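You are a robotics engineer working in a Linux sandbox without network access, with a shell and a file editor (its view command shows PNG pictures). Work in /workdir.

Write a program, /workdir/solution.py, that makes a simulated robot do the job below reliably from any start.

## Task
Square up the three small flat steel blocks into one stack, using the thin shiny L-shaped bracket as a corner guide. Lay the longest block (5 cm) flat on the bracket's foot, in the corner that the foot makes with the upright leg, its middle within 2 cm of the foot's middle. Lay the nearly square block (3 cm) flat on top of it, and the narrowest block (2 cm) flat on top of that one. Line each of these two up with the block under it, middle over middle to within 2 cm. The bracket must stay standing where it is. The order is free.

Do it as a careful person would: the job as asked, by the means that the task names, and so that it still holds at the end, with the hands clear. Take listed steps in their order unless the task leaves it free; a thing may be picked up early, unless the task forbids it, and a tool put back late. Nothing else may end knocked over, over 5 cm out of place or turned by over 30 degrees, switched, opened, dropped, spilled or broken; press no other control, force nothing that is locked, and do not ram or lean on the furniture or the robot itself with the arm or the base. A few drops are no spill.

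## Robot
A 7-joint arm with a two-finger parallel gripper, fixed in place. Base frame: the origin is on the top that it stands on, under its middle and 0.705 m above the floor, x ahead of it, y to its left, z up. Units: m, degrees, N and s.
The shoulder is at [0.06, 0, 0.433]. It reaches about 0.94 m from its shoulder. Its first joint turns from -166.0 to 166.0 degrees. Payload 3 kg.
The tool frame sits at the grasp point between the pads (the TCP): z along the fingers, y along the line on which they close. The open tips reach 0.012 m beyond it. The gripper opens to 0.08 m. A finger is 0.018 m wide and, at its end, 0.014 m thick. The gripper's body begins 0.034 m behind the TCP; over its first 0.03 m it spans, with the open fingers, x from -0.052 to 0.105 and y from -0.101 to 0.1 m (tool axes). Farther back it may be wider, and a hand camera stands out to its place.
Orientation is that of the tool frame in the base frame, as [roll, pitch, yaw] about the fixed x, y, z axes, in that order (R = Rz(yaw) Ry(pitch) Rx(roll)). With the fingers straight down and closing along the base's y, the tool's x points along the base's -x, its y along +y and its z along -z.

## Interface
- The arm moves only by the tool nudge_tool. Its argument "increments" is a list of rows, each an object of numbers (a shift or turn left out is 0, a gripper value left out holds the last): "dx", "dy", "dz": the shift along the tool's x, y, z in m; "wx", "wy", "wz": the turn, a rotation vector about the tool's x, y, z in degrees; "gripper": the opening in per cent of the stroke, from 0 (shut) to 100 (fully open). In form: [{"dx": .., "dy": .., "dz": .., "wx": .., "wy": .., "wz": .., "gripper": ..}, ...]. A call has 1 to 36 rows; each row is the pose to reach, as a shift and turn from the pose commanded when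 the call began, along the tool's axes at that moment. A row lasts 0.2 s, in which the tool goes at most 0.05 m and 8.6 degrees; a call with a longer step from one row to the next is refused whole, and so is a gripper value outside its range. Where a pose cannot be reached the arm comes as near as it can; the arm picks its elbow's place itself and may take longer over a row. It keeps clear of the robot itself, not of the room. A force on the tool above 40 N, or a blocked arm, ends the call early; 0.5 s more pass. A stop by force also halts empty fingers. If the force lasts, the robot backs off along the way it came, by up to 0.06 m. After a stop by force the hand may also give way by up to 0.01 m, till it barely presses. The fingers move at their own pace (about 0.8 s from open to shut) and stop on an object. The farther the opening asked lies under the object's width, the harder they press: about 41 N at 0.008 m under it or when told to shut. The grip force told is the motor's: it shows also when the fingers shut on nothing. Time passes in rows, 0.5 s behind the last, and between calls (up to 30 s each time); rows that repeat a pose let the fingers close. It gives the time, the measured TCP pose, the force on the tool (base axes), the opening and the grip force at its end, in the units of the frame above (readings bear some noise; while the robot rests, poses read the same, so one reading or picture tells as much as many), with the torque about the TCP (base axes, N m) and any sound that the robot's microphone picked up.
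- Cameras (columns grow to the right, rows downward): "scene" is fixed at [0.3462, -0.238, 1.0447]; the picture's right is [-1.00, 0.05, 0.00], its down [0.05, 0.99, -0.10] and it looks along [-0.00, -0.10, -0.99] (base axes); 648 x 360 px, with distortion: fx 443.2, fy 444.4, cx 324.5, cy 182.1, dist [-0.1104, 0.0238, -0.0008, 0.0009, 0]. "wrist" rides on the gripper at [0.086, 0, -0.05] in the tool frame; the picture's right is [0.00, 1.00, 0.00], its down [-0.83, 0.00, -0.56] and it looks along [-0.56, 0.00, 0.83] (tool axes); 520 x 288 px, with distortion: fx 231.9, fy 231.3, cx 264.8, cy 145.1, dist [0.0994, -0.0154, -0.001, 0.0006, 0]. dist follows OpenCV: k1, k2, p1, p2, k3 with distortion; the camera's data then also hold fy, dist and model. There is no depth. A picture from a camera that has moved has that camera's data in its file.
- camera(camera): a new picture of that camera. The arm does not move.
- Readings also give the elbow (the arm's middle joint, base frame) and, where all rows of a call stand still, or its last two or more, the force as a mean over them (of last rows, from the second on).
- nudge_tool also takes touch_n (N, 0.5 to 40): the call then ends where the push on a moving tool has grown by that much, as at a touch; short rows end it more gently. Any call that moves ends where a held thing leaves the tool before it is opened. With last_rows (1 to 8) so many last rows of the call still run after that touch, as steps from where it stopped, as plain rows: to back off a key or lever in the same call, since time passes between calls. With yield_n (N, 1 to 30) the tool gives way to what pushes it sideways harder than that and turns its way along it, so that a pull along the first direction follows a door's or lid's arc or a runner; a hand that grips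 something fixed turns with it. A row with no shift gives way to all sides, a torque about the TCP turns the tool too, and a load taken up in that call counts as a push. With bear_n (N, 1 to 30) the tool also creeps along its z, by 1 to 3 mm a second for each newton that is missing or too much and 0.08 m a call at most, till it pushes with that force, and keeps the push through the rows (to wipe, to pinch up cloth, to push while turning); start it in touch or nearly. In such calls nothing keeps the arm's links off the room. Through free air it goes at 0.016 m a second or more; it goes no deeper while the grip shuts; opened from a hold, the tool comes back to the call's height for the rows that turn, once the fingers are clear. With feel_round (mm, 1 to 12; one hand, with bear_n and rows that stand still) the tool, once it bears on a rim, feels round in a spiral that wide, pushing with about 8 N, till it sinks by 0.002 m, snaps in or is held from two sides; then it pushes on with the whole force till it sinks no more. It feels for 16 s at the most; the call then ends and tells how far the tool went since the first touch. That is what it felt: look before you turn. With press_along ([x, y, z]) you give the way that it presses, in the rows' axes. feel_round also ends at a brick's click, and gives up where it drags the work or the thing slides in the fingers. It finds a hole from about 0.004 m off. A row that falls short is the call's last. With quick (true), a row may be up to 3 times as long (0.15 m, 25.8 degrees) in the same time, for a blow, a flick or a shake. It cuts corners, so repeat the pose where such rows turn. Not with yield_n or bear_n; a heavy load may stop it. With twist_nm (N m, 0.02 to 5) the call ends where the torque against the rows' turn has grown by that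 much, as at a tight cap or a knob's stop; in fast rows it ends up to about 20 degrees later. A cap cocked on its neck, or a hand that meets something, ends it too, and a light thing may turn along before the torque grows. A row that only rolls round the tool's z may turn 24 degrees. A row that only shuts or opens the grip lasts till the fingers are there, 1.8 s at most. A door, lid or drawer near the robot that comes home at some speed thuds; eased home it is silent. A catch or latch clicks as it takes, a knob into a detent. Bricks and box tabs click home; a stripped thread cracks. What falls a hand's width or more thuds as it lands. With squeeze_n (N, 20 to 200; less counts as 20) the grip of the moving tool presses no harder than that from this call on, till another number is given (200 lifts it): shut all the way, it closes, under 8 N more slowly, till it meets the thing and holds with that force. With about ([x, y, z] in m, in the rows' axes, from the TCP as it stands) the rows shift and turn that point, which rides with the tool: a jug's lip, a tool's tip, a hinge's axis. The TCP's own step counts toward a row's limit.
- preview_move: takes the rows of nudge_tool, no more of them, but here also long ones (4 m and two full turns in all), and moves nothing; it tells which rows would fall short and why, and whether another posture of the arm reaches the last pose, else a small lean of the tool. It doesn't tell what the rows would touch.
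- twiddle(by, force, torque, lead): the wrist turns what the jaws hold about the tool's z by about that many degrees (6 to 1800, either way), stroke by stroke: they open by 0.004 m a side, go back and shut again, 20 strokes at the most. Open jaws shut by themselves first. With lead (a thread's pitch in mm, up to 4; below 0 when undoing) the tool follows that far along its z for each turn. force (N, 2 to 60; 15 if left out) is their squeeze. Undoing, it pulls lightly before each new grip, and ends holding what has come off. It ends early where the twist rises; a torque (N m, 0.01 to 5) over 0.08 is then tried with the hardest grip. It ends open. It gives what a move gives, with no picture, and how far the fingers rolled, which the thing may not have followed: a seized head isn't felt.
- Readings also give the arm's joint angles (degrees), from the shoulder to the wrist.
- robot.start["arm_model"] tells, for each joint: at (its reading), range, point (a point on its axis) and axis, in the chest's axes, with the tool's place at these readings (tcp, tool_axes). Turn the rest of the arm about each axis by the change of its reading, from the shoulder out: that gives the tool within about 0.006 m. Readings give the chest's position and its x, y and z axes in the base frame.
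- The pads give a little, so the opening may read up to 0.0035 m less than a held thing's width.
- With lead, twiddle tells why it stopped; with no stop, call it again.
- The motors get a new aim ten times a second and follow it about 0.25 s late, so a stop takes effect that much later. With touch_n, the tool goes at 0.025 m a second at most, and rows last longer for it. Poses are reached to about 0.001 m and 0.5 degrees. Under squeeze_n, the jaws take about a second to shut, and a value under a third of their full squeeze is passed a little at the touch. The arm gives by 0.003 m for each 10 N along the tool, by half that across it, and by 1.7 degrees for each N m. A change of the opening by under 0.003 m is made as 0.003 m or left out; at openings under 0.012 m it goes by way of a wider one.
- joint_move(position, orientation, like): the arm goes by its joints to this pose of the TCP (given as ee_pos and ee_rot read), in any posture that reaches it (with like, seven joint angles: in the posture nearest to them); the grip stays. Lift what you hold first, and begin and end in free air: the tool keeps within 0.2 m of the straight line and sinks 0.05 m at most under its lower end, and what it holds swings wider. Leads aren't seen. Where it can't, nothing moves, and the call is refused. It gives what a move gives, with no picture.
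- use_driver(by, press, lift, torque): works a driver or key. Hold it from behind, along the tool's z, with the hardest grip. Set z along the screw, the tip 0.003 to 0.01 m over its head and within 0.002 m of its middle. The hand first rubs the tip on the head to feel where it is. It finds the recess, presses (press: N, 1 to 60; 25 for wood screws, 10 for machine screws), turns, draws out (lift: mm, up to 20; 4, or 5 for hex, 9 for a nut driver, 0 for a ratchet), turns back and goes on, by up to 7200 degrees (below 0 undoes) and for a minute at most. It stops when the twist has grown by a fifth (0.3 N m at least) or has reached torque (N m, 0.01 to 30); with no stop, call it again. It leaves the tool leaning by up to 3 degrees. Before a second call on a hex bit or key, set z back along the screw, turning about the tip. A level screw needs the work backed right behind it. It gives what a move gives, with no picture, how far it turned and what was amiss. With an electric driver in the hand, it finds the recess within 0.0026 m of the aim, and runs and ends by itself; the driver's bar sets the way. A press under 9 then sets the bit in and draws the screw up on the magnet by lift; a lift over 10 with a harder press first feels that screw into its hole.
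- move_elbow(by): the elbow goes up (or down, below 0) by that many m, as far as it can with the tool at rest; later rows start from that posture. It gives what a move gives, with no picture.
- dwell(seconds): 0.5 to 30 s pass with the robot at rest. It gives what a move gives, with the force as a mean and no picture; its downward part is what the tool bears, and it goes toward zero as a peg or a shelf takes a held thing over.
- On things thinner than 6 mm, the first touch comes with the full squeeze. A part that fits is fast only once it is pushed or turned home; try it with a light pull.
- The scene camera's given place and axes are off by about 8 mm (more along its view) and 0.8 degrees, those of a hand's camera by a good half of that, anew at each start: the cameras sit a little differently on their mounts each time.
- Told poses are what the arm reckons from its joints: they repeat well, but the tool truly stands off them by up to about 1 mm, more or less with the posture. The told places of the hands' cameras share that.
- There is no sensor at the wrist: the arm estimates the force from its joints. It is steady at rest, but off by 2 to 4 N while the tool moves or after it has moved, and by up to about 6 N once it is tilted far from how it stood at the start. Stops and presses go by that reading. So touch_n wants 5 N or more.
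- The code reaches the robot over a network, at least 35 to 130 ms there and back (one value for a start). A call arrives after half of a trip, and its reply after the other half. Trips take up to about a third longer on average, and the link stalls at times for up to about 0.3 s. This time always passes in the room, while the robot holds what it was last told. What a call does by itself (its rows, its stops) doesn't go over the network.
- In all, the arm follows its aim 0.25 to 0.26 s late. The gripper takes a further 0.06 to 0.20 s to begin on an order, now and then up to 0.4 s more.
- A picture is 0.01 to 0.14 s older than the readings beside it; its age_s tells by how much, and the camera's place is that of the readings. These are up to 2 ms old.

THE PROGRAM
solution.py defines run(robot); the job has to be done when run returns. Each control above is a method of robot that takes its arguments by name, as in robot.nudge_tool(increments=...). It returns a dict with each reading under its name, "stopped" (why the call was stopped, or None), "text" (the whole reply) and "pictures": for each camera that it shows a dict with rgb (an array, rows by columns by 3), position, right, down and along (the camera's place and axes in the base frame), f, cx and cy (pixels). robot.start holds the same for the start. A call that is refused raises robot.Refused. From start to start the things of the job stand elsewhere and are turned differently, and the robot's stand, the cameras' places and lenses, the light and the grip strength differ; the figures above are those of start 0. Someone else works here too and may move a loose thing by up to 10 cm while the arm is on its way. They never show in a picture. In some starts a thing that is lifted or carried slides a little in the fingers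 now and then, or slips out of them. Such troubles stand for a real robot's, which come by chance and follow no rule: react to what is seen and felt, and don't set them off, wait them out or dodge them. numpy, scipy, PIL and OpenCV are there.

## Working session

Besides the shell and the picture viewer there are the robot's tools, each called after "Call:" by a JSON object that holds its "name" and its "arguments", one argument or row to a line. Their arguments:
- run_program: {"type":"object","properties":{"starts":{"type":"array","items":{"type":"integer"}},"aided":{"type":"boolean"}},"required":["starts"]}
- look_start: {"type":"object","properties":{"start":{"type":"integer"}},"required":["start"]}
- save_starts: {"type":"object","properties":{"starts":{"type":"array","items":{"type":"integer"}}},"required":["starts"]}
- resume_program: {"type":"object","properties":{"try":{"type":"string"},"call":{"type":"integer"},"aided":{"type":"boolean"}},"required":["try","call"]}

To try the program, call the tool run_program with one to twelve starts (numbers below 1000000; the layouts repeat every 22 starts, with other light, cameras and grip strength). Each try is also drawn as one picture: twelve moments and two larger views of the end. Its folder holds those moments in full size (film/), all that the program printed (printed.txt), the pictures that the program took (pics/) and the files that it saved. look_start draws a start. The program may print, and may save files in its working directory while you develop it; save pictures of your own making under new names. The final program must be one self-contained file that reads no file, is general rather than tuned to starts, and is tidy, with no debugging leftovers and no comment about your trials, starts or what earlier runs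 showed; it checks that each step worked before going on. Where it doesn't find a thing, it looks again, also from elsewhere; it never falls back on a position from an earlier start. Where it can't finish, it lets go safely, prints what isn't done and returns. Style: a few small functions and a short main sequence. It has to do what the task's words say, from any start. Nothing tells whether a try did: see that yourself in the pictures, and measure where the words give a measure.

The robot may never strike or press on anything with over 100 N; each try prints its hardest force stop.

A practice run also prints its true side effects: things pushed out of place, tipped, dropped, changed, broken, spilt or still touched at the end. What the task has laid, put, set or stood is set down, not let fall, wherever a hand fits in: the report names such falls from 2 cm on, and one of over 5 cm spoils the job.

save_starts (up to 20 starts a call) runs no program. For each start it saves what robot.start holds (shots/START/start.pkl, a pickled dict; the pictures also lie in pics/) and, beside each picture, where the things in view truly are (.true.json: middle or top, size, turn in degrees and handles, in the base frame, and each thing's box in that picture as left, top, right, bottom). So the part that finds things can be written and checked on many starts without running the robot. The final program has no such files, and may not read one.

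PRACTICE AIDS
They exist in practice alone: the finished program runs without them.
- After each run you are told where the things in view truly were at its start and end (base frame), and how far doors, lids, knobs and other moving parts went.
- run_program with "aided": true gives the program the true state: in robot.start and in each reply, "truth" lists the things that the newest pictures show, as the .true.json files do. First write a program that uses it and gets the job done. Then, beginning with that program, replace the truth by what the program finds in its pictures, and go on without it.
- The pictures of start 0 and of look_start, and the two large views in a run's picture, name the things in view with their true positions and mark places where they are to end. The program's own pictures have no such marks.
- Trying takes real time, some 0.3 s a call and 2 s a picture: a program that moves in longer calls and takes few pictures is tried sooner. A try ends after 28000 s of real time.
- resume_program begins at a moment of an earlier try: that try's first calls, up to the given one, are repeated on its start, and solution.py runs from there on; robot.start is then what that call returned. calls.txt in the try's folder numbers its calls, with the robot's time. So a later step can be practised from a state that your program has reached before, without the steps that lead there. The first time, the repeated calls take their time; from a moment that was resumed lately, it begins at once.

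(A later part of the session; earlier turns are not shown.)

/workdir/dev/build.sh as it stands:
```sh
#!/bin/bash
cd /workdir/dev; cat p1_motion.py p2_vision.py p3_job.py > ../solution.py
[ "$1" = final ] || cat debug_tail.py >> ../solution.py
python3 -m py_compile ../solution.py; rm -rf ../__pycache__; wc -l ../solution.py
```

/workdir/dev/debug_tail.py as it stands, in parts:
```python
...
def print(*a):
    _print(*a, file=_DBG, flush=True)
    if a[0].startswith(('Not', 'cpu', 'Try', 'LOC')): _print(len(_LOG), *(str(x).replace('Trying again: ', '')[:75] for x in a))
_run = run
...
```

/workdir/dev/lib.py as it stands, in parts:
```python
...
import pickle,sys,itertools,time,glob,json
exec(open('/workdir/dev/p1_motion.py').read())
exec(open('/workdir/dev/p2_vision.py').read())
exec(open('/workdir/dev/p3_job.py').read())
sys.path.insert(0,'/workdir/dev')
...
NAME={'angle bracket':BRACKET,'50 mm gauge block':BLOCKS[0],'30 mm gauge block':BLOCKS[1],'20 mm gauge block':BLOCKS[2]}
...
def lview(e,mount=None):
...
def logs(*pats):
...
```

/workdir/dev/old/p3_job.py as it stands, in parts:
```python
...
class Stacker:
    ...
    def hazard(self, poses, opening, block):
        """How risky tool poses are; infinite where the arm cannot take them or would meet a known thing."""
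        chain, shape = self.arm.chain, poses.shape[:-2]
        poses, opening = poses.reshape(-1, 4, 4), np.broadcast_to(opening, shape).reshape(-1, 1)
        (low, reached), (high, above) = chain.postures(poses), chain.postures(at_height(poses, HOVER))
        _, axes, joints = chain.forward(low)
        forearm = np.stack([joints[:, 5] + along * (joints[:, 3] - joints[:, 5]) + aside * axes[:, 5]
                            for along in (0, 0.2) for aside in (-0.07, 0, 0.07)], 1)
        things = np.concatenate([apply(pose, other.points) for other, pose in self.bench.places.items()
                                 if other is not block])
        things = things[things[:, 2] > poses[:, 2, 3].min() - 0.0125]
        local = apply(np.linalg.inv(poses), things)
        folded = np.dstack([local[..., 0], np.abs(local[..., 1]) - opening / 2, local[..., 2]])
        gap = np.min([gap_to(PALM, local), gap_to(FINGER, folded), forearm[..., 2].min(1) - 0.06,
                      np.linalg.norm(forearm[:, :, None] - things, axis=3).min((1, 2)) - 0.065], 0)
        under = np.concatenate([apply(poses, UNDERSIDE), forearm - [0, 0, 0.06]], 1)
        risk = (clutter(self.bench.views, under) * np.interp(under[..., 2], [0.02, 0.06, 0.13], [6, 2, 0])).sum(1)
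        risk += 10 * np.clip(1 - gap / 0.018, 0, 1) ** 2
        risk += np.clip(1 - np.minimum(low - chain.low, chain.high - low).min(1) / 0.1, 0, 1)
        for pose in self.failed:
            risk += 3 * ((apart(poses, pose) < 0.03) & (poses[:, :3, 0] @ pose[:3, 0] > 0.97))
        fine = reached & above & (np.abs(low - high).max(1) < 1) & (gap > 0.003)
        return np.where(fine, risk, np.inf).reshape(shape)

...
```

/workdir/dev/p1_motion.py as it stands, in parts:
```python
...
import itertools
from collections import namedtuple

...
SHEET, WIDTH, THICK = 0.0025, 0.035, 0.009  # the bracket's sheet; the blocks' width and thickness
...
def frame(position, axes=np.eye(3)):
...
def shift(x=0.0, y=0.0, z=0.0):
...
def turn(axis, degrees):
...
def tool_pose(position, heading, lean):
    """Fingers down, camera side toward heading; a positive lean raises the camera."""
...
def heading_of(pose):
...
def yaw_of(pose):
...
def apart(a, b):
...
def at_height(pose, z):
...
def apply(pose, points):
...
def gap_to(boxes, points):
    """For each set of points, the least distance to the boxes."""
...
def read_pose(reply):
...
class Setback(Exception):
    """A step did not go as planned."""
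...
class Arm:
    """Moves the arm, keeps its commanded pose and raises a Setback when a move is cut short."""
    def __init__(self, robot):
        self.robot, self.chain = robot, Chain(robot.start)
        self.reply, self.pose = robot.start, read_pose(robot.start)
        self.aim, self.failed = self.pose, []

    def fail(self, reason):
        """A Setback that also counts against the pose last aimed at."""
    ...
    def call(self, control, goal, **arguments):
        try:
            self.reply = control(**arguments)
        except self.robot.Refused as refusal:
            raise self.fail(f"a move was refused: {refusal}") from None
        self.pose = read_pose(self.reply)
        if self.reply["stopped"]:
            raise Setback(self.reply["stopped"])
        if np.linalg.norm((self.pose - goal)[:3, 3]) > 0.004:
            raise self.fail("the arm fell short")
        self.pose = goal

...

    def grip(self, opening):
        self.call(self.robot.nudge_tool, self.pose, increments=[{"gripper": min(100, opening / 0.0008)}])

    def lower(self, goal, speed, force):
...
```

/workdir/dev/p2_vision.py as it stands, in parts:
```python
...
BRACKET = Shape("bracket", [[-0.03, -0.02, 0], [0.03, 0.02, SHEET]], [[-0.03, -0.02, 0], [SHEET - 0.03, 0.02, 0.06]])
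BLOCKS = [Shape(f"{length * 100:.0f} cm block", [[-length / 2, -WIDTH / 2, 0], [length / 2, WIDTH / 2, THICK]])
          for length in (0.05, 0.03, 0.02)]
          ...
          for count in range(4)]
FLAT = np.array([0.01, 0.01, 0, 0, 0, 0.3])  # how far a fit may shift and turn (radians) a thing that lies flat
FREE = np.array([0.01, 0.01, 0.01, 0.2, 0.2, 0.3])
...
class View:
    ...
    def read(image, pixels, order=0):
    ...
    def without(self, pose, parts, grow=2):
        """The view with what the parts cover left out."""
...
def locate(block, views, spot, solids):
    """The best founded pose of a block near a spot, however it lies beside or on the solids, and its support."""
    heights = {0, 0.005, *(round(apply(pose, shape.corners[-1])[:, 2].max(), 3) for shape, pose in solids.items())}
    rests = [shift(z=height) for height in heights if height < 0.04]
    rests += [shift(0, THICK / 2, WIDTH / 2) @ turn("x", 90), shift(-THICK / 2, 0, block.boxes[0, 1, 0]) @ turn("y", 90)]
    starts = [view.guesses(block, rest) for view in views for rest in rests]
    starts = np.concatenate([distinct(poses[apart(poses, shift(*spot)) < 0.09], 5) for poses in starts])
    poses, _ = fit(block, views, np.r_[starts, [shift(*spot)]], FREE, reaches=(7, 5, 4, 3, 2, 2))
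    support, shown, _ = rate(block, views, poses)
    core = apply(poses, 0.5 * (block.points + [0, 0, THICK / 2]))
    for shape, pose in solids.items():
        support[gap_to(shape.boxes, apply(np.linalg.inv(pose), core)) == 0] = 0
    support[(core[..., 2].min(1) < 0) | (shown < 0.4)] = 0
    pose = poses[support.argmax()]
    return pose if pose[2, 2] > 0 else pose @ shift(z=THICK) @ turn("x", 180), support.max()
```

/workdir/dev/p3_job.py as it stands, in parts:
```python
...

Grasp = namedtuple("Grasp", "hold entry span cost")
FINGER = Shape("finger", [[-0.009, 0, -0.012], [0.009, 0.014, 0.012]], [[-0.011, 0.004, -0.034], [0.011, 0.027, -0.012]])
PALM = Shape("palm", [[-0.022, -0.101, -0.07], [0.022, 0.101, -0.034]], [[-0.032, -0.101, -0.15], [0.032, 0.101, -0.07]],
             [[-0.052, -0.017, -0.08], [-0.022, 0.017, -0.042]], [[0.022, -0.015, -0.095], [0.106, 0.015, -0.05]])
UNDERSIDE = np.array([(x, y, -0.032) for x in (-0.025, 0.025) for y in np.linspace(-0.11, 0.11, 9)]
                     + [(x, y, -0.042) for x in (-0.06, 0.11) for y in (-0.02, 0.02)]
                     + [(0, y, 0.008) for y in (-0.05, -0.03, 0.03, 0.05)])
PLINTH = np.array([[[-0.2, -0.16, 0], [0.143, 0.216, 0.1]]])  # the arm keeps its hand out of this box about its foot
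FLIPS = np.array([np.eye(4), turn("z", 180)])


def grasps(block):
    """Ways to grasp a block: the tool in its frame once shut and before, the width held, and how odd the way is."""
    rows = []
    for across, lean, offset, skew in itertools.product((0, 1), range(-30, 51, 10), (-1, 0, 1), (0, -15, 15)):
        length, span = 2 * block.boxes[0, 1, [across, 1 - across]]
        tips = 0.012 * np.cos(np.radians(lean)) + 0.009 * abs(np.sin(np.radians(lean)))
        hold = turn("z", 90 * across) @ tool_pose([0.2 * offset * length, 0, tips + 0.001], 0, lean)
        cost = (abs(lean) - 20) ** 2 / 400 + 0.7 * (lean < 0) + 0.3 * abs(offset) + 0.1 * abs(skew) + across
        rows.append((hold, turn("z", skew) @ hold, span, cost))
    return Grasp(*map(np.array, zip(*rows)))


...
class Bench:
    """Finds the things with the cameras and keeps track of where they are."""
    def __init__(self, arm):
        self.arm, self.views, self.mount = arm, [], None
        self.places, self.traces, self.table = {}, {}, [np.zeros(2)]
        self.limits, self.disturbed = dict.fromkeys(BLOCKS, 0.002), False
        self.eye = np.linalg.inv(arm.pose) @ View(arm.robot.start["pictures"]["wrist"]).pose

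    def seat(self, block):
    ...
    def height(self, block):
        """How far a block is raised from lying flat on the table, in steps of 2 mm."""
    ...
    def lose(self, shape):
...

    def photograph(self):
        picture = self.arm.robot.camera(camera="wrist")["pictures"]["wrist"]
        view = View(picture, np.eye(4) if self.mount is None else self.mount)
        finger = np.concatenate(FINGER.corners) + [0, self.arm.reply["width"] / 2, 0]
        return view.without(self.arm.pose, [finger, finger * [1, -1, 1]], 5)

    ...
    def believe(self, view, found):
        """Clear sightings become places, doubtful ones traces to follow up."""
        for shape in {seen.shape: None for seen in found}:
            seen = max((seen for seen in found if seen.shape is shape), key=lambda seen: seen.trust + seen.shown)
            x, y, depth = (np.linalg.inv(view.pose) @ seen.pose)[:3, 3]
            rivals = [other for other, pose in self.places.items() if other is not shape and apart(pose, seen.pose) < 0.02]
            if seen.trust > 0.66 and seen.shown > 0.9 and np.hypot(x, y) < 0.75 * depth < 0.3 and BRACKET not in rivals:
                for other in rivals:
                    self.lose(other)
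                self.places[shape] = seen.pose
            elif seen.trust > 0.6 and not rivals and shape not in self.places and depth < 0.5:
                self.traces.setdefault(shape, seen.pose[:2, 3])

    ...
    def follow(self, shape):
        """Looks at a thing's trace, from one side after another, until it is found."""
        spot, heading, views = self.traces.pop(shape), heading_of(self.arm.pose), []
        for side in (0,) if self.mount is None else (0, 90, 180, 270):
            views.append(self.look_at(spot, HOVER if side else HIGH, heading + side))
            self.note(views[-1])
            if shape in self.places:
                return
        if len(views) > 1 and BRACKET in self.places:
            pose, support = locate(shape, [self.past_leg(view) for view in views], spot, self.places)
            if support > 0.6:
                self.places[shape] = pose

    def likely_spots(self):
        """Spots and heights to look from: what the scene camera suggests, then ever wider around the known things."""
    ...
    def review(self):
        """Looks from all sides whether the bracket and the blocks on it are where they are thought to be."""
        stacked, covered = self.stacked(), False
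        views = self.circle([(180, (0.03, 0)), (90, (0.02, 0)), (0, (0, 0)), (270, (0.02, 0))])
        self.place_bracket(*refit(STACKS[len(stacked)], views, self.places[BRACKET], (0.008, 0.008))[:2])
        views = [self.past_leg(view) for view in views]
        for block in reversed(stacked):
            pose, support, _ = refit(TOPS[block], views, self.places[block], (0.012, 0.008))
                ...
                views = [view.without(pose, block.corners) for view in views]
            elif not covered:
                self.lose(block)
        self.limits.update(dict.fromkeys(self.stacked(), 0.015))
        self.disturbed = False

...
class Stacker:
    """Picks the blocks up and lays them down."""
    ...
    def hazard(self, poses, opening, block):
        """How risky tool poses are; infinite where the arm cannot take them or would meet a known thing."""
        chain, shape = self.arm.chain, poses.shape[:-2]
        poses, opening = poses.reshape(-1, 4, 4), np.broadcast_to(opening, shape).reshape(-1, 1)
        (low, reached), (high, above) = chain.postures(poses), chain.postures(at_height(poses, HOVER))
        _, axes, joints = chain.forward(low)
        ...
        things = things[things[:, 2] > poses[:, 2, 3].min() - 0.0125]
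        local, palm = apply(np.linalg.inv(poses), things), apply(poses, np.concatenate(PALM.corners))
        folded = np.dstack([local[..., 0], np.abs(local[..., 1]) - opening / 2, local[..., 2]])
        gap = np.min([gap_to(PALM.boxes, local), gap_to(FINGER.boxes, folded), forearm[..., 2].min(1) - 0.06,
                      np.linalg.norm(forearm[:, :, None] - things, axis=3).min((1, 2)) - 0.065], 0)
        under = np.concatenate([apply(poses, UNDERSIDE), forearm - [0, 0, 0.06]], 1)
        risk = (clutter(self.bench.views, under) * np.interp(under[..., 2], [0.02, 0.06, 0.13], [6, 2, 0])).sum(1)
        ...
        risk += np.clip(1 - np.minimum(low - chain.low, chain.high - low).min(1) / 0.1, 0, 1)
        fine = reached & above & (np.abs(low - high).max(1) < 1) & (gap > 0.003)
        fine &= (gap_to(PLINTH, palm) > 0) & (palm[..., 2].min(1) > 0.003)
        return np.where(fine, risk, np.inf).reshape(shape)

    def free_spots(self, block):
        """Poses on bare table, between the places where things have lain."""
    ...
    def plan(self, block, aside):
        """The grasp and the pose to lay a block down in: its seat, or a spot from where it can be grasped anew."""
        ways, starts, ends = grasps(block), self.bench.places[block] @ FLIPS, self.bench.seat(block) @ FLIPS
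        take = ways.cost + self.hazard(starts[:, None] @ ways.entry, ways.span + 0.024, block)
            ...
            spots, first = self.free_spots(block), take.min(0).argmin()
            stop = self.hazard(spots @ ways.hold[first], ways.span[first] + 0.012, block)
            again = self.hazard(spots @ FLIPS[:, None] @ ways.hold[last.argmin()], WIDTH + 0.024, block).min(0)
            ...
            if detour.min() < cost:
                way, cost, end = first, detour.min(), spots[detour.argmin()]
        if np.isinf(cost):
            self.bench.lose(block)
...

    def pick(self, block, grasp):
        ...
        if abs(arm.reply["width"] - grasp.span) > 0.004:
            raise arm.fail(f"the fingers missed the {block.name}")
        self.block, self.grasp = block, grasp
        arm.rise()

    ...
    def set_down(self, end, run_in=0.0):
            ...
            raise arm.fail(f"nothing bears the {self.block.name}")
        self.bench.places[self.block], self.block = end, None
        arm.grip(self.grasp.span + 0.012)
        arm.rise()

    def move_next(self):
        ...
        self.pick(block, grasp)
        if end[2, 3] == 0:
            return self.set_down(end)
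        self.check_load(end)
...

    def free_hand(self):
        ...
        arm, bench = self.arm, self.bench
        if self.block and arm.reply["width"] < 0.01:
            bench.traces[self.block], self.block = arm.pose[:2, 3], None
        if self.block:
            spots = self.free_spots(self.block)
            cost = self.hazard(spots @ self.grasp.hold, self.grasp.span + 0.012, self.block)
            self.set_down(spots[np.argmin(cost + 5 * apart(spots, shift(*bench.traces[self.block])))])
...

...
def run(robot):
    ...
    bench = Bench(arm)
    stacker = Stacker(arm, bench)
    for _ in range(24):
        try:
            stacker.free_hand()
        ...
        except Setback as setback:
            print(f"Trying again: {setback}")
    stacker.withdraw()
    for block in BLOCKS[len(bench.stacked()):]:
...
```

```bash
cd /workdir; cat > /tmp/a.py <<'E'
exec(open('/workdir/dev/lib.py').read())
import os
for s in sorted(map(int,os.listdir('shots'))):
    T={}
    for f in glob.glob(f'shots/{s}/**/*.true.json',recursive=True):
        j=json.load(open(f)); j=j if isinstance(j,list) else j.get('things',j)
        for t in j: T[t['name']]=t
    print(s, s%22, [ (n[:2], round(np.hypot(T[n]['centre'][0]-.06,T[n]['centre'][1]),3)) for n in NAME if n in T])
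E
python3 /tmp/a.py; grep -c "not where it was" runs/01[04]*/debug.txt runs/007*/printed.txt runs/010*/printed.txt 2>/dev/null | grep -v ":0"
```

```text
0 0 [('an', np.float64(0.686)), ('50', np.float64(0.825)), ('30', np.float64(0.392)), ('20', np.float64(0.331))]
1 1 [('an', np.float64(0.675)), ('50', np.float64(0.747)), ('30', np.float64(0.562)), ('20', np.float64(0.412))]
2 2 [('an', np.float64(0.476)), ('50', np.float64(0.763)), ('30', np.float64(0.266)), ('20', np.float64(0.656))]
3 3 [('an', np.float64(0.605)), ('50', np.float64(0.537)), ('30', np.float64(0.237)), ('20', np.float64(0.265))]
4 4 [('an', np.float64(0.708)), ('50', np.float64(0.541)), ('30', np.float64(0.559)), ('20', np.float64(0.282))]
5 5 [('an', np.float64(0.72)), ('50', np.float64(0.726)), ('30', np.float64(0.605)), ('20', np.float64(0.36))]
6 6 [('an', np.float64(0.506)), ('50', np.float64(0.76)), ('30', np.float64(0.602)), ('20', np.float64(0.356))]
7 7 [('an', np.float64(0.607)), ('50', np.float64(0.719)), ('30', np.float64(0.236)), ('20', np.float64(0.37))]
8 8 [('an', np.float64(0.682)), ('50', np.float64(0.782)), ('30', np.float64(0.31)), ('20', np.float64(0.291))]
9 9 [('an', np.float64(0.561)), ('50', np.float64(0.776)), ('30', np.float64(0.226)), ('20', np.float64(0.494))]
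10 10 [('an', np.float64(0.683)), ('50', np.float64(0.819)), ('30', np.float64(0.555)), ('20', np.float64(0.451))]
11 11 [('an', np.float64(0.349)), ('50', np.float64(0.703)), ('30', np.float64(0.238)), ('20', np.float64(0.315))]
12 12 [('an', np.float64(0.549)), ('50', np.float64(0.647)), ('30', np.float64(0.403)), ('20', np.float64(0.573))]
13 13 [('an', np.float64(0.711)), ('50', np.float64(0.823)), ('30', np.float64(0.376)), ('20', np.float64(0.518))]
14 14 [('an', np.float64(0.655)), ('50', np.float64(0.575)), ('30', np.float64(0.561)), ('20', np.float64(0.328))]
15 15 [('an', np.float64(0.446)), ('50', np.float64(0.834)), ('30', np.float64(0.573)), ('20', np.float64(0.644))]
16 16 [('an', np.float64(0.349)), ('50', np.float64(0.822)), ('30', np.float64(0.261)), ('20', np.float64(0.498))]
17 17 [('an', np.float64(0.443)), ('50', np.float64(0.826)), ('30', np.float64(0.263)), ('20', np.float64(0.648))]
18 18 [('an', np.float64(0.557)), ('50', np.float64(0.829)), ('30', np.float64(0.26)), ('20', np.float64(0.619))]
19 19 [('an', np.float64(0.758)), ('50', np.float64(0.664)), ('30', np.float64(0.226)), ('20', np.float64(0.313))]
20 20 [('an', np.float64(0.494)), ('50', np.float64(0.717)), ('30', np.float64(0.231)), ('20', np.float64(0.474))]
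21 21 [('an', np.float64(0.556)), ('50', np.float64(0.708)), ('30', np.float64(0.552)), ('20', np.float64(0.268))]
22 0 [('an', np.float64(0.686)), ('50', np.float64(0.825)), ('30', np.float64(0.392)), ('20', np.float64(0.331))]
23 1 [('an', np.float64(0.675)), ('50', np.float64(0.747)), ('30', np.float64(0.562)), ('20', np.float64(0.412))]
24 2 [('an', np.float64(0.476)), ('50', np.float64(0.763)), ('30', np.float64(0.266)), ('20', np.float64(0.656))]
25 3 [('an', np.float64(0.605)), ('50', np.float64(0.537)), ('30', np.float64(0.237)), ('20', np.float64(0.265))]
26 4 [('an', np.float64(0.708)), ('50', np.float64(0.541)), ('30', np.float64(0.559)), ('20', np.float64(0.282))]
27 5 [('an', np.float64(0.72)), ('50', np.float64(0.726)), ('30', np.float64(0.605)), ('20', np.float64(0.36))]
28 6 [('an', np.float64(0.506)), ('50', np.float64(0.76)), ('30', np.float64(0.602)), ('20', np.float64(0.356))]
29 7 [('an', np.float64(0.607)), ('50', np.float64(0.719)), ('30', np.float64(0.236)), ('20', np.float64(0.37))]
30 8 [('an', np.float64(0.682)), ('50', np.float64(0.782)), ('30', np.float64(0.31)), ('20', np.float64(0.291))]
31 9 [('an', np.float64(0.561)), ('50', np.float64(0.776)), ('30', np.float64(0.226)), ('20', np.float64(0.494))]
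32 10 [('an', np.float64(0.683)), ('50', np.float64(0.819)), ('30', np.float64(0.555)), ('20', np.float64(0.451))]
33 11 [('an', np.float64(0.349)), ('50', np.float64(0.703)), ('30', np.float64(0.238)), ('20', np.float64(0.315))]
34 12 [('an', np.float64(0.549)), ('50', np.float64(0.647)), ('30', np.float64(0.403)), ('20', np.float64(0.573))]
35 13 [('an', np.float64(0.711)), ('50', np.float64(0.823)), ('30', np.float64(0.376)), ('20', np.float64(0.518))]
36 14 [('an', np.float64(0.655)), ('50', np.float64(0.575)), ('30', np.float64(0.561)), ('20', np.float64(0.328))]
37 15 [('an', np.float64(0.446)), ('50', np.float64(0.834)), ('30', np.float64(0.573)), ('20', np.float64(0.644))]
38 16 [('an', np.float64(0.349)), ('50', np.float64(0.822)), ('30', np.float64(0.261)), ('20', np.float64(0.498))]
39 17 [('an', np.float64(0.443)), ('50', np.float64(0.826)), ('30', np.float64(0.263)), ('20', np.float64(0.648))]
runs/010_start24/debug.txt:1
runs/010_start25/debug.txt:1
runs/010_start29/debug.txt:1
runs/010_start30/debug.txt:1
runs/014_start32/debug.txt:1
runs/014_start33/debug.txt:1
runs/014_start35/debug.txt:1
runs/014_start38/debug.txt:1
runs/014_start41/debug.txt:1
runs/014_start42/debug.txt:1
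runs/010_start24/printed.txt:1
runs/010_start25/printed.txt:1
runs/010_start29/printed.txt:1
runs/010_start30/printed.txt:1
```

```bash
cd /workdir; cat > /tmp/b.py <<'E'
exec(open('/workdir/dev/lib.py').read())
for name,L in logs('0*'):
    last={}
    for i,e in enumerate(L):
        if not isinstance(e,dict) or not e.get('truth'): continue
        for t in e['truth']:
            if t['name'] in NAME:
                c=np.array(t['centre']); p=last.get(t['name'])
                if p is not None and np.linalg.norm(c-p[0])>0.015 and c[2]<0.006 and p[0][2]<0.006 and e.get('who',[''])[0] in('confirm',) or (p is not None and np.linalg.norm(c-p[0])>0.015 and p[2]=='confirm' and c[2]<0.006 and p[3]>0.1):
                    r0,r1=np.hypot(p[0][0]-.06,p[0][1]),np.hypot(c[0]-.06,c[1])
                    print(name,i,t['name'][:2],p[0][:2],'->',c[:2],f'd={np.linalg.norm(c-p[0]):.3f} r {r0:.3f}->{r1:.3f} yaw {p[1]}->{t["yaw"]}',e.get('who',[''])[0],p[2])
                last[t['name']]=(c,t['yaw'],e.get('who',[''])[0],e['reply']['ee_pos'][2] if 'reply' in e else 0)
E
python3 /tmp/b.py
```

```text
014_start32 9 50 [0.88 0.  ] -> [ 0.94 -0.02] d=0.065 r 0.819->0.880 yaw 111.0->112.0 confirm confirm
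014_start33 25 30 [ 0.29 -0.06] -> [0.34 0.01] d=0.082 r 0.239->0.276 yaw 48.0->34.0 confirm confirm
014_start35 9 50 [0.88 0.08] -> [0.85 0.02] d=0.070 r 0.823->0.790 yaw 32.0->30.0 confirm confirm
014_start38 12 50 [ 0.53 -0.67] -> [ 0.61 -0.71] d=0.085 r 0.822->0.897 yaw 169.0->167.0 confirm confirm
014_start42 17 30 [ 0.12 -0.22] -> [ 0.16 -0.26] d=0.056 r 0.231->0.281 yaw 5.0->3.0 confirm confirm
```

```bash
cd /workdir/dev; mkdir -p old/v2; cp p1_motion.py p2_vision.py p3_job.py debug_tail.py old/v2/; python3 - <<'E'
def sub(path, pairs):
    s=open(path).read()
    for a,b in pairs:
        assert s.count(a)==1,(s.count(a),a)
        s=s.replace(a,b)
    open(path,'w').write(s)
sub('p1_motion.py',[
('''        self.aim, self.failed = self.pose, []
''','''        self.aim, self.failed, self.held = self.pose, [], 0
'''),
('''        self.pose = read_pose(self.reply)
        if self.reply["stopped"]:
''','''        self.pose = read_pose(self.reply)
        if self.reply["width"] < self.held - 0.004 or self.held and "left the tool" in (self.reply["stopped"] or ""):
            self.held = 0
            raise Setback("a block slipped out of the fingers")
        if self.reply["stopped"]:
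'''),
('''    def grip(self, opening):
        self.call(''','''    def grip(self, opening):
        self.held = 0
        self.call('''),
])
sub('p2_vision.py',[
('''    pose = poses[support.argmax()]
    return pose if pose[2, 2] > 0 else pose @ shift(z=THICK) @ turn("x", 180), support.max()''',
'''    pose = max(poses[support.argmax()] @ TWINS[::2], key=lambda twin: twin[2, 2])
    if np.abs(apply(pose, block.corners[0][::2])[:, 2]).max() < 0.002:
        pose = shift(*pose[:2, 3]) @ turn("z", yaw_of(pose))
    return pose, support.max()'''),
('''FLAT = np.array(''','''FLIPS = np.array([np.eye(4), turn("z", 180)])
TWINS = np.concatenate([FLIPS, shift(z=THICK) @ turn("x", 180) @ FLIPS])  # the poses in which a block looks the same
FLAT = np.array('''),
])
sub('p3_job.py',[
('Grasp = namedtuple("Grasp", "hold entry span cost")','Grasp = namedtuple("Grasp", "hold entry rest span cost")'),
('''UNDERSIDE = np.array([(x, y, -0.032) for x in (-0.025, 0.025) for y in np.linspace(-0.11, 0.11, 9)]
                     + [(x, y, -0.042) for x in (-0.06, 0.11) for y in (-0.02, 0.02)]
                     + [(0, y, 0.008) for y in (-0.05, -0.03, 0.03, 0.05)])
''','''SKIN = np.array([*itertools.product((-0.025, 0.025), np.linspace(-0.11, 0.11, 9), [-0.032]),
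                 *itertools.product((-0.045, 0.045), (-0.11, -0.04, 0.04, 0.11), (-0.075, -0.11)),
                 *itertools.product((-0.06, 0.11), (-0.02, 0.02), [-0.042]),
                 *itertools.product([0], (-0.05, -0.03, 0.03, 0.05), [0.008])])  # points just outside the hand
'''),
('''FLIPS = np.array([np.eye(4), turn("z", 180)])
''',''),
('''    """Ways to grasp a block: the tool in its frame once shut and before, the width held, and how odd the way is."""
    rows = []
    for across, lean, offset, skew in itertools.product((0, 1), range(-30, 51, 10), (-1, 0, 1), (0, -15, 15)):
        length, span = 2 * block.boxes[0, 1, [across, 1 - across]]
        tips = 0.012 * np.cos(np.radians(lean)) + 0.009 * abs(np.sin(np.radians(lean)))
        hold = turn("z", 90 * across) @ tool_pose([0.2 * offset * length, 0, tips + 0.001], 0, lean)
        cost = (abs(lean) - 20) ** 2 / 400 + 0.7 * (lean < 0) + 0.3 * abs(offset) + 0.1 * abs(skew) + across
        rows.append((hold, turn("z", skew) @ hold, span, cost))
''','''    """Ways to grasp a block: the tool in its frame once shut and before, the flattest pose in which the hand
    can then set it on the table, the width held, and how odd the way is."""
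    rows, offsets = [], {0: 0, -0.2: 0.3, 0.2: 0.3, -0.48: 5, 0.48: 5}
    for across, lean, offset, skew in itertools.product((0, 1), range(-30, 91, 10), offsets, (0, -15, 15)):
        length, span = 2 * block.boxes[0, 1, [across, 1 - across]]
        tips = 0.012 * np.cos(np.radians(lean)) + 0.009 * abs(np.sin(np.radians(lean)))
        hold = turn("z", 90 * across) @ tool_pose([offset * length, 0, tips + 0.001], 0, lean)
        entry = frame(hold[:3, 3], (turn("z", skew) @ hold)[:3, :3])
        rest = hold @ turn("y", min(0, 40 - lean)) @ np.linalg.inv(hold)
        cost = (abs(lean) - 20) ** 2 / 400 + 0.7 * (lean < 0) + offsets[offset] + 0.1 * abs(skew) + across
        rows.append((hold, entry, shift(z=-apply(rest, block.corners[0])[:, 2].min()) @ rest, span, cost))
'''),
('''        self.limits, self.disturbed = dict.fromkeys(BLOCKS, 0.002), False
''','''        self.limits, self.tumbled, self.disturbed = dict.fromkeys(BLOCKS, 0.002), set(), False
'''),
('''    def photograph(self):
''','''    def release(self, block, pose, flat):
        """Notes where a block has left the hand; unless it was laid flat, it may have ended up in any stance."""
        self.places[block] = pose
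        self.tumbled.discard(block)
        if not flat:
            self.tumbled.add(block)
            self.lose(block)

    def photograph(self):
'''),
('''            if seen.trust > 0.66 and seen.shown > 0.9 and np.hypot(x, y) < 0.75 * depth < 0.3 and BRACKET not in rivals:
''','''            clear = seen.trust > 0.66 and seen.shown > 0.9 and np.hypot(x, y) < 0.75 * depth < 0.3
            if clear and BRACKET not in rivals and (shape is BRACKET or self.tumbled <= self.places.keys()):
'''),
('''            if support > 0.6:
                self.places[shape] = pose
''','''            if support > 0.6:
                self.places[shape] = pose
                self.tumbled = self.tumbled | {shape} if self.height(shape) else self.tumbled - {shape}
'''),
('''            elif not covered:
                self.lose(block)
''','''            elif not covered:
                self.release(block, self.places[block], False)
'''),
('''        chain, shape = self.arm.chain, poses.shape[:-2]
        poses, opening = poses.reshape(-1, 4, 4), np.broadcast_to(opening, shape).reshape(-1, 1)
        (low, reached)''','''        palm, opening = apply(poses, np.concatenate(PALM.corners)), np.broadcast_to(opening, poses.shape[:-2])
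        tips = apply(poses, FINGER.corners[0] * [1, 0, 1])[..., 2].min(-1) - np.abs(poses[..., 2, 1]) * opening / 2
        free = (gap_to(PLINTH, palm) > 0) & (palm[..., 2].min(-1) > 0.003) & (tips > -0.002)
        risk = np.full(free.shape, np.inf)
        if free.any():
            risk[free] = self.risk(poses[free], opening[free, None], block)
        return risk

    def risk(self, poses, opening, block):
        chain = self.arm.chain
        (low, reached)'''),
('''        local, palm = apply(np.linalg.inv(poses), things), apply(poses, np.concatenate(PALM.corners))
''','''        local = apply(np.linalg.inv(poses), things)
'''),
('apply(poses, UNDERSIDE)','apply(poses, SKIN)'),
('''        fine = reached & above & (np.abs(low - high).max(1) < 1) & (gap > 0.003)
        fine &= (gap_to(PLINTH, palm) > 0) & (palm[..., 2].min(1) > 0.003)
        return np.where(fine, risk, np.inf).reshape(shape)
''','''        return np.where(reached & above & (np.abs(low - high).max(1) < 1) & (gap > 0.003), risk, np.inf)
'''),
('self.bench.places[block] @ FLIPS, self.bench.seat(block) @ FLIPS','self.bench.places[block] @ TWINS, self.bench.seat(block) @ FLIPS'),
('''self.hazard(spots @ ways.hold[first], ways.span[first] + 0.012, block)''','''self.hazard(spots @ ways.rest[first] @ ways.hold[first], ways.span[first] + 0.012, block)'''),
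('spots[detour.argmin()]\n','spots[detour.argmin()] @ ways.rest[first]\n'),
('''            raise arm.fail(f"the fingers missed the {block.name}")
        self.block, self.grasp = block, grasp
''','''            bench.tumbled.add(block)
            raise arm.fail(f"the fingers missed the {block.name}")
        self.block, self.grasp, arm.held = block, grasp, arm.reply["width"]
'''),
('''        self.bench.places[self.block], self.block = end, None
''','''        self.bench.release(self.block, end, end[2, 2] > 0.999)
        self.block = None
'''),
('''        if end[2, 3] == 0:
''','''        if apart(end, bench.seat(block)) > 0.001:
'''),
('''        if self.block and arm.reply["width"] < 0.01:
            bench.traces[self.block], self.block = arm.pose[:2, 3], None
        if self.block:
            spots = self.free_spots(self.block)
''','''        if self.block and not arm.held:
            bench.release(self.block, arm.pose, False)
            self.block = None
        if self.block:
            spots = self.free_spots(self.block) @ self.grasp.rest
'''),
])
E
cat > t25.py <<'E'
# offline replay of plans; true clearance to clutter
exec(open('/workdir/dev/lib.py').read())
class FakeRobot: pass
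def setup(n):
    r=FakeRobot(); r.start=pickle.load(open(f'/workdir/shots/{n if n<40 else n%22}/start.pkl','rb')); arm=Arm(r); b=Bench(arm); return arm,b,Stacker(arm,b)
HAND=np.concatenate([PALM.points]+[np.array([(.045*np.cos(a),.045*np.sin(a),z) for a in np.arange(0,6.28,.4) for z in np.arange(-.22,-.1,.02)])])
def clearance(tool,T):
    best=(9,'')
    for t in T.values():
        if t['name'] in NAME or 'size' not in t: continue
        p=shift(*t['centre'])@turn('z',t['yaw']); h=np.array(t['size'])/2
        g=gap_to([(-h,h)],apply(np.linalg.inv(p)@tool,HAND))
        best=min(best,(float(g),t['name'][:12]))
    return best
for name,L in logs(*sys.argv[1:]):
    n=int(name.split('start')[1]); arm,b,s=setup(n)
    T={t['name']:t for e in L for t in e['truth'] or []}
    mount=L[-1]['mount']; done=set()
    for i,e in enumerate(L):
        places={next(x for x in [BRACKET,*BLOCKS] if x.name==k):p for k,p in e['places'].items()}
        if e['who'][0]=='confirm' and e['cmd'][2,3]>.1:
            blk=min((x for x in places if x is not BRACKET),key=lambda x:apart(places[x],e['cmd']))
            if blk not in done:
                done.add(blk); b.places=dict(places)
                if len(b.table)==1: b.table+=[p[:2,3] for p in places.values()]
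                t0=time.process_time()
                try: g,end=s.plan(blk,False)
                except Setback as x: print(name,x); continue
                tool=b.places[blk]@g.entry; old=at_height(e['cmd'],.0154)
                print(name,blk.name,f'{time.process_time()-t0:.1f}s old h {heading_of(old):4.0f} lean {np.degrees(np.arcsin(old[2,0])):3.0f} gap {clearance(old,T)[0]:.3f} | new h {heading_of(tool):4.0f} lean {np.degrees(np.arcsin(tool[2,0])):3.0f} span {g.span:.3f} cost {g.cost:.1f} direct {apart(end,b.seat(blk))<.001} gap %.3f %s | put %.3f %s'%(*clearance(tool,T),*clearance(end@g.hold,T)))
        if e['who'][0]=='confirm' or 'find' in e['who'][:3] or 'calibrate' in e['who']:
            v=lview(e,mount); nxt=L[min(i+1,len(L)-1)]['places']
            for k,p in nxt.items(): v=v.without(p,next(x for x in [BRACKET,*BLOCKS] if x.name==k).corners,8)
            b.views.append(v)
        if len(done)==3 or i>70: break
E
python3 t25.py '014_*'
```

```text
014_start30 5 cm block 0.8s old h   46 lean  10 gap 0.121 | new h   46 lean  10 span 0.050 cost 1.2 direct False gap 0.121 primed door  | put 0.121 scanning tur
014_start30 3 cm block 0.7s old h  -60 lean  20 gap 0.000 | new h  -60 lean  10 span 0.035 cost 2.0 direct False gap 0.006 red scanner  | put 0.085 scanning tur
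014_start30 2 cm block 0.5s old h    2 lean -20 gap 0.053 | new h    2 lean -20 span 0.035 cost 1.0 direct True gap 0.053 red scanner  | put 0.072 scanning tur
014_start31 5 cm block 0.5s old h  -48 lean  20 gap 0.173 | new h  -48 lean  20 span 0.035 cost 0.3 direct True gap 0.173 primed door  | put 0.088 scanning tur
014_start31 3 cm block 0.8s old h -146 lean  30 gap 0.000 | new h  124 lean  30 span 0.030 cost 1.2 direct False gap 0.067 red scanner  | put 0.065 red scanner 
014_start31 2 cm block 0.9s old h   40 lean  20 gap 0.159 | new h   40 lean  20 span 0.020 cost 1.0 direct False gap 0.159 red scanner  | put 0.106 red scanner 
014_start32 5 cm block 0.9s old h  -54 lean  40 gap 0.036 | new h   21 lean  20 span 0.050 cost 1.0 direct False gap 0.080 primed door  | put 0.102 scanning tur
014_start33 5 cm block 0.5s old h  -89 lean  20 gap 0.037 | new h   91 lean  30 span 0.035 cost 0.6 direct True gap 0.098 scanning tur | put 0.154 red scanner 
014_start33 3 cm block 0.5s old h -135 lean  30 gap 0.078 | new h -135 lean  30 span 0.035 cost 0.6 direct True gap 0.078 red scanner  | put 0.151 red scanner 
014_start33 2 cm block 0.6s old h   87 lean  20 gap 0.000 | new h   87 lean  20 span 0.035 cost 0.3 direct True gap 0.000 red scanner  | put 0.133 red scanner 
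014_start35 5 cm block 0.5s old h -134 lean -20 gap 0.048 | new h -134 lean -20 span 0.035 cost 2.5 direct True gap 0.046 scanning tur | put 0.105 red scanner 
014_start35 3 cm block 0.5s old h   87 lean  30 gap 0.007 | new h   87 lean  30 span 0.035 cost 0.6 direct True gap 0.007 red scanner  | put 0.104 red scanner 
014_start35 2 cm block 0.6s old h   54 lean  20 gap 0.021 | new h   54 lean  20 span 0.035 cost 0.3 direct True gap 0.021 red scanner  | put 0.110 red scanner 
014_start36 5 cm block 0.5s old h  162 lean  20 gap 0.207 | new h  162 lean  20 span 0.035 cost 0.3 direct True gap 0.207 scanning tur | put 0.175 scanning tur
014_start36 3 cm block 0.5s old h -161 lean  20 gap 0.041 | new h -161 lean  20 span 0.035 cost 0.3 direct True gap 0.041 scanning tur | put 0.178 scanning tur
014_start36 2 cm block 0.6s old h -156 lean  20 gap 0.123 | new h -156 lean  20 span 0.035 cost 0.3 direct True gap 0.123 red scanner  | put 0.180 scanning tur
014_start37 5 cm block 0.5s old h  -25 lean  30 gap 0.003 | new h  -25 lean  20 span 0.035 cost 6.5 direct True gap 0.000 primed door  | put 0.066 scanning tur
014_start37 3 cm block 0.5s old h  -27 lean  20 gap 0.101 | new h  -27 lean  20 span 0.035 cost 0.3 direct True gap 0.101 scanning tur | put 0.084 scanning tur
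014_start37 2 cm block 0.6s old h  -95 lean  20 gap 0.092 | new h   85 lean  20 span 0.035 cost 0.3 direct True gap 0.109 scanning tur | put 0.086 red scanner 
014_start38 5 cm block 0.5s old h  169 lean -30 gap 0.194 | new h  169 lean -30 span 0.035 cost 1.2 direct True gap 0.194 primed door  | put 0.149 red scanner 
014_start39 5 cm block 0.5s old h  -35 lean  30 gap 0.026 | new h  -35 lean  30 span 0.035 cost 0.6 direct True gap 0.027 primed door  | put 0.135 red scanner 
014_start39 3 cm block 0.8s old h  123 lean  30 gap 0.041 | new h  123 lean  30 span 0.030 cost 1.2 direct False gap 0.041 red scanner  | put 0.119 red scanner 
014_start39 2 cm block 0.5s old h -105 lean  20 gap 0.208 | new h -105 lean  20 span 0.035 cost 0.3 direct True gap 0.208 scanning tur | put 0.125 red scanner 
014_start40 5 cm block 0.5s old h  -48 lean  30 gap 0.149 | new h  -48 lean  30 span 0.035 cost 2.0 direct True gap 0.148 primed door  | put 0.117 scanning tur
014_start40 3 cm block 0.6s old h   98 lean  20 gap 0.191 | new h   98 lean  20 span 0.035 cost 0.3 direct True gap 0.191 red scanner  | put 0.128 scanning tur
014_start40 2 cm block 0.6s old h -173 lean  20 gap 0.069 | new h -173 lean  20 span 0.035 cost 0.3 direct True gap 0.069 scanning tur | put 0.131 scanning tur
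014_start41 5 cm block 0.5s old h  -65 lean  20 gap 0.177 | new h  115 lean  20 span 0.035 cost 0.0 direct True gap 0.198 scanning tur | put 0.018 scanning tur
014_start41 3 cm block 0.5s old h  163 lean  30 gap 0.023 | new h  163 lean  30 span 0.035 cost 0.6 direct True gap 0.023 red scanner  | put 0.022 scanning tur
014_start41 2 cm block 0.6s old h  144 lean  20 gap 0.186 | new h  159 lean  10 span 0.035 cost 1.8 direct True gap 0.164 red scanner  | put 0.036 scanning tur
014_start42 5 cm block 0.5s old h -159 lean  20 gap 0.142 | new h   21 lean  20 span 0.035 cost 0.3 direct True gap 0.178 scanning tur | put 0.163 scanning tur
014_start42 3 cm block 0.6s old h   94 lean  30 gap 0.161 | new h   94 lean  30 span 0.030 cost 1.6 direct False gap 0.161 red scanner  | put 0.080 red scanner 
014_start42 2 cm block 0.6s old h  177 lean  30 gap 0.065 | new h  177 lean  30 span 0.035 cost 2.0 direct True gap 0.066 scanning tur | put 0.167 red scanner 
```

```bash
cd /workdir/dev; cat > /tmp/a.py <<'E'
import sys; sys.argv=['x']
exec(open('/workdir/dev/t25.py').read())
ims=[]
for name,L in logs('014_start37'):
    T={t['name']:t for e in L for t in e['truth'] or []}; print(T['primed door hinge half'])
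    for i,e in enumerate(L[:12]):
        if any('hinge' in t['name'] for t in e['truth']):
            v=lview(e); im=e['pic']['rgb'].copy(); ims.append(im); m=im.copy(); m[v.bare==0]=m[v.bare==0]//2+[120,0,0]; ims.append(m); print(i,e['who'][:3])
ims=ims[:8]; ims+= [ims[0]*0]*(8-len(ims))
cv2.imwrite('/tmp/m.png',np.vstack([np.hstack(ims[i:i+2]) for i in range(0,8,2)])[...,::-1])
E
python3 /tmp/a.py
```

```text
{'name': 'primed door hinge half', 'centre': [0.91, 0.22, 0.029], 'size': [0.08, 0.069, 0.057], 'yaw': 20.0, 'tilt': 0, 'foot_top_z': [0.0, 0.057]}
0 ['look_at', 'find', 'survey']
1 ['look_at', 'follow', 'find']
3 ['look_at', 'circle', 'calibrate']
4 ['look_at', 'circle', 'calibrate']
6 ['look_at', 'circle', 'calibrate']
7 ['look_at', 'follow', 'find']
8 ['confirm', 'pick', 'move_next']
9 ['confirm', 'pick', 'move_next']
10 ['check_load', 'move_next', 'run']
11 ['look_at', 'circle', 'review']
```

View /tmp/m.png

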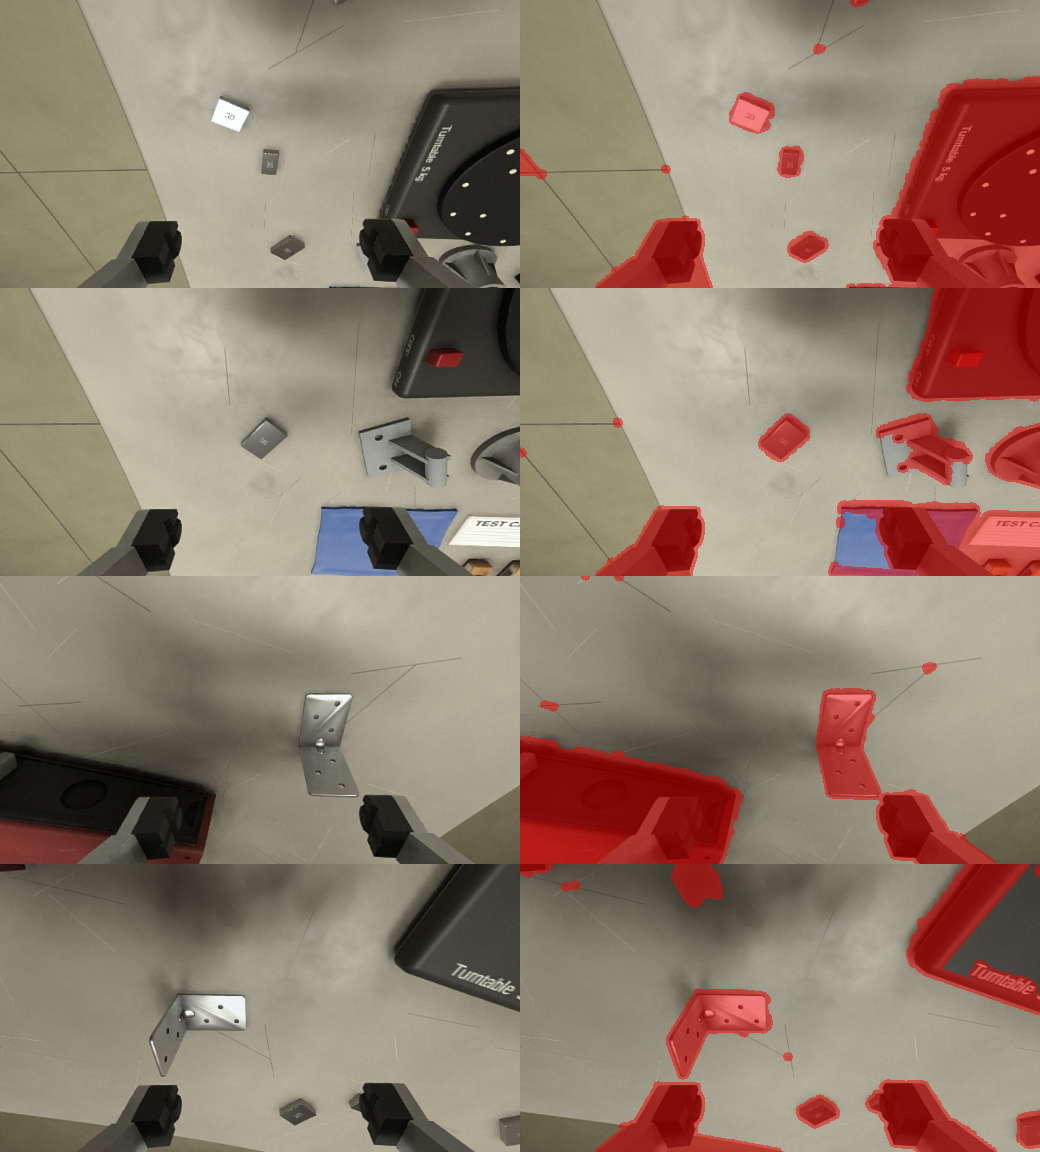

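```bash
cd /workdir/dev; cat > sub.py <<'E'
def sub(path, pairs):
    s=open(path).read()
    for a,b in pairs:
        assert s.count(a)==1,(s.count(a),a)
        s=s.replace(a,b)
    open(path,'w').write(s)
E
python3 - <<'E'
from sub import sub
sub('p3_job.py',[
('''    stacker = Stacker(arm, bench)
    for _ in range(24):
''','''    stacker, setbacks = Stacker(arm, bench), Counter()
    for _ in range(30):
'''),
('''            print(f"Trying again: {setback}")
''','''            print(f"Setback: {setback}")
            setbacks[str(setback)] += 1
            if setbacks[str(setback)] > 9:
                break
''')])
sub('p1_motion.py',[('import namedtuple','import Counter, namedtuple')])
sub('debug_tail.py',[("'Try'","'Set'"),("'Trying again: '","'Setback: '")])
E
./build.sh
```

```text
936 ../solution.py
```

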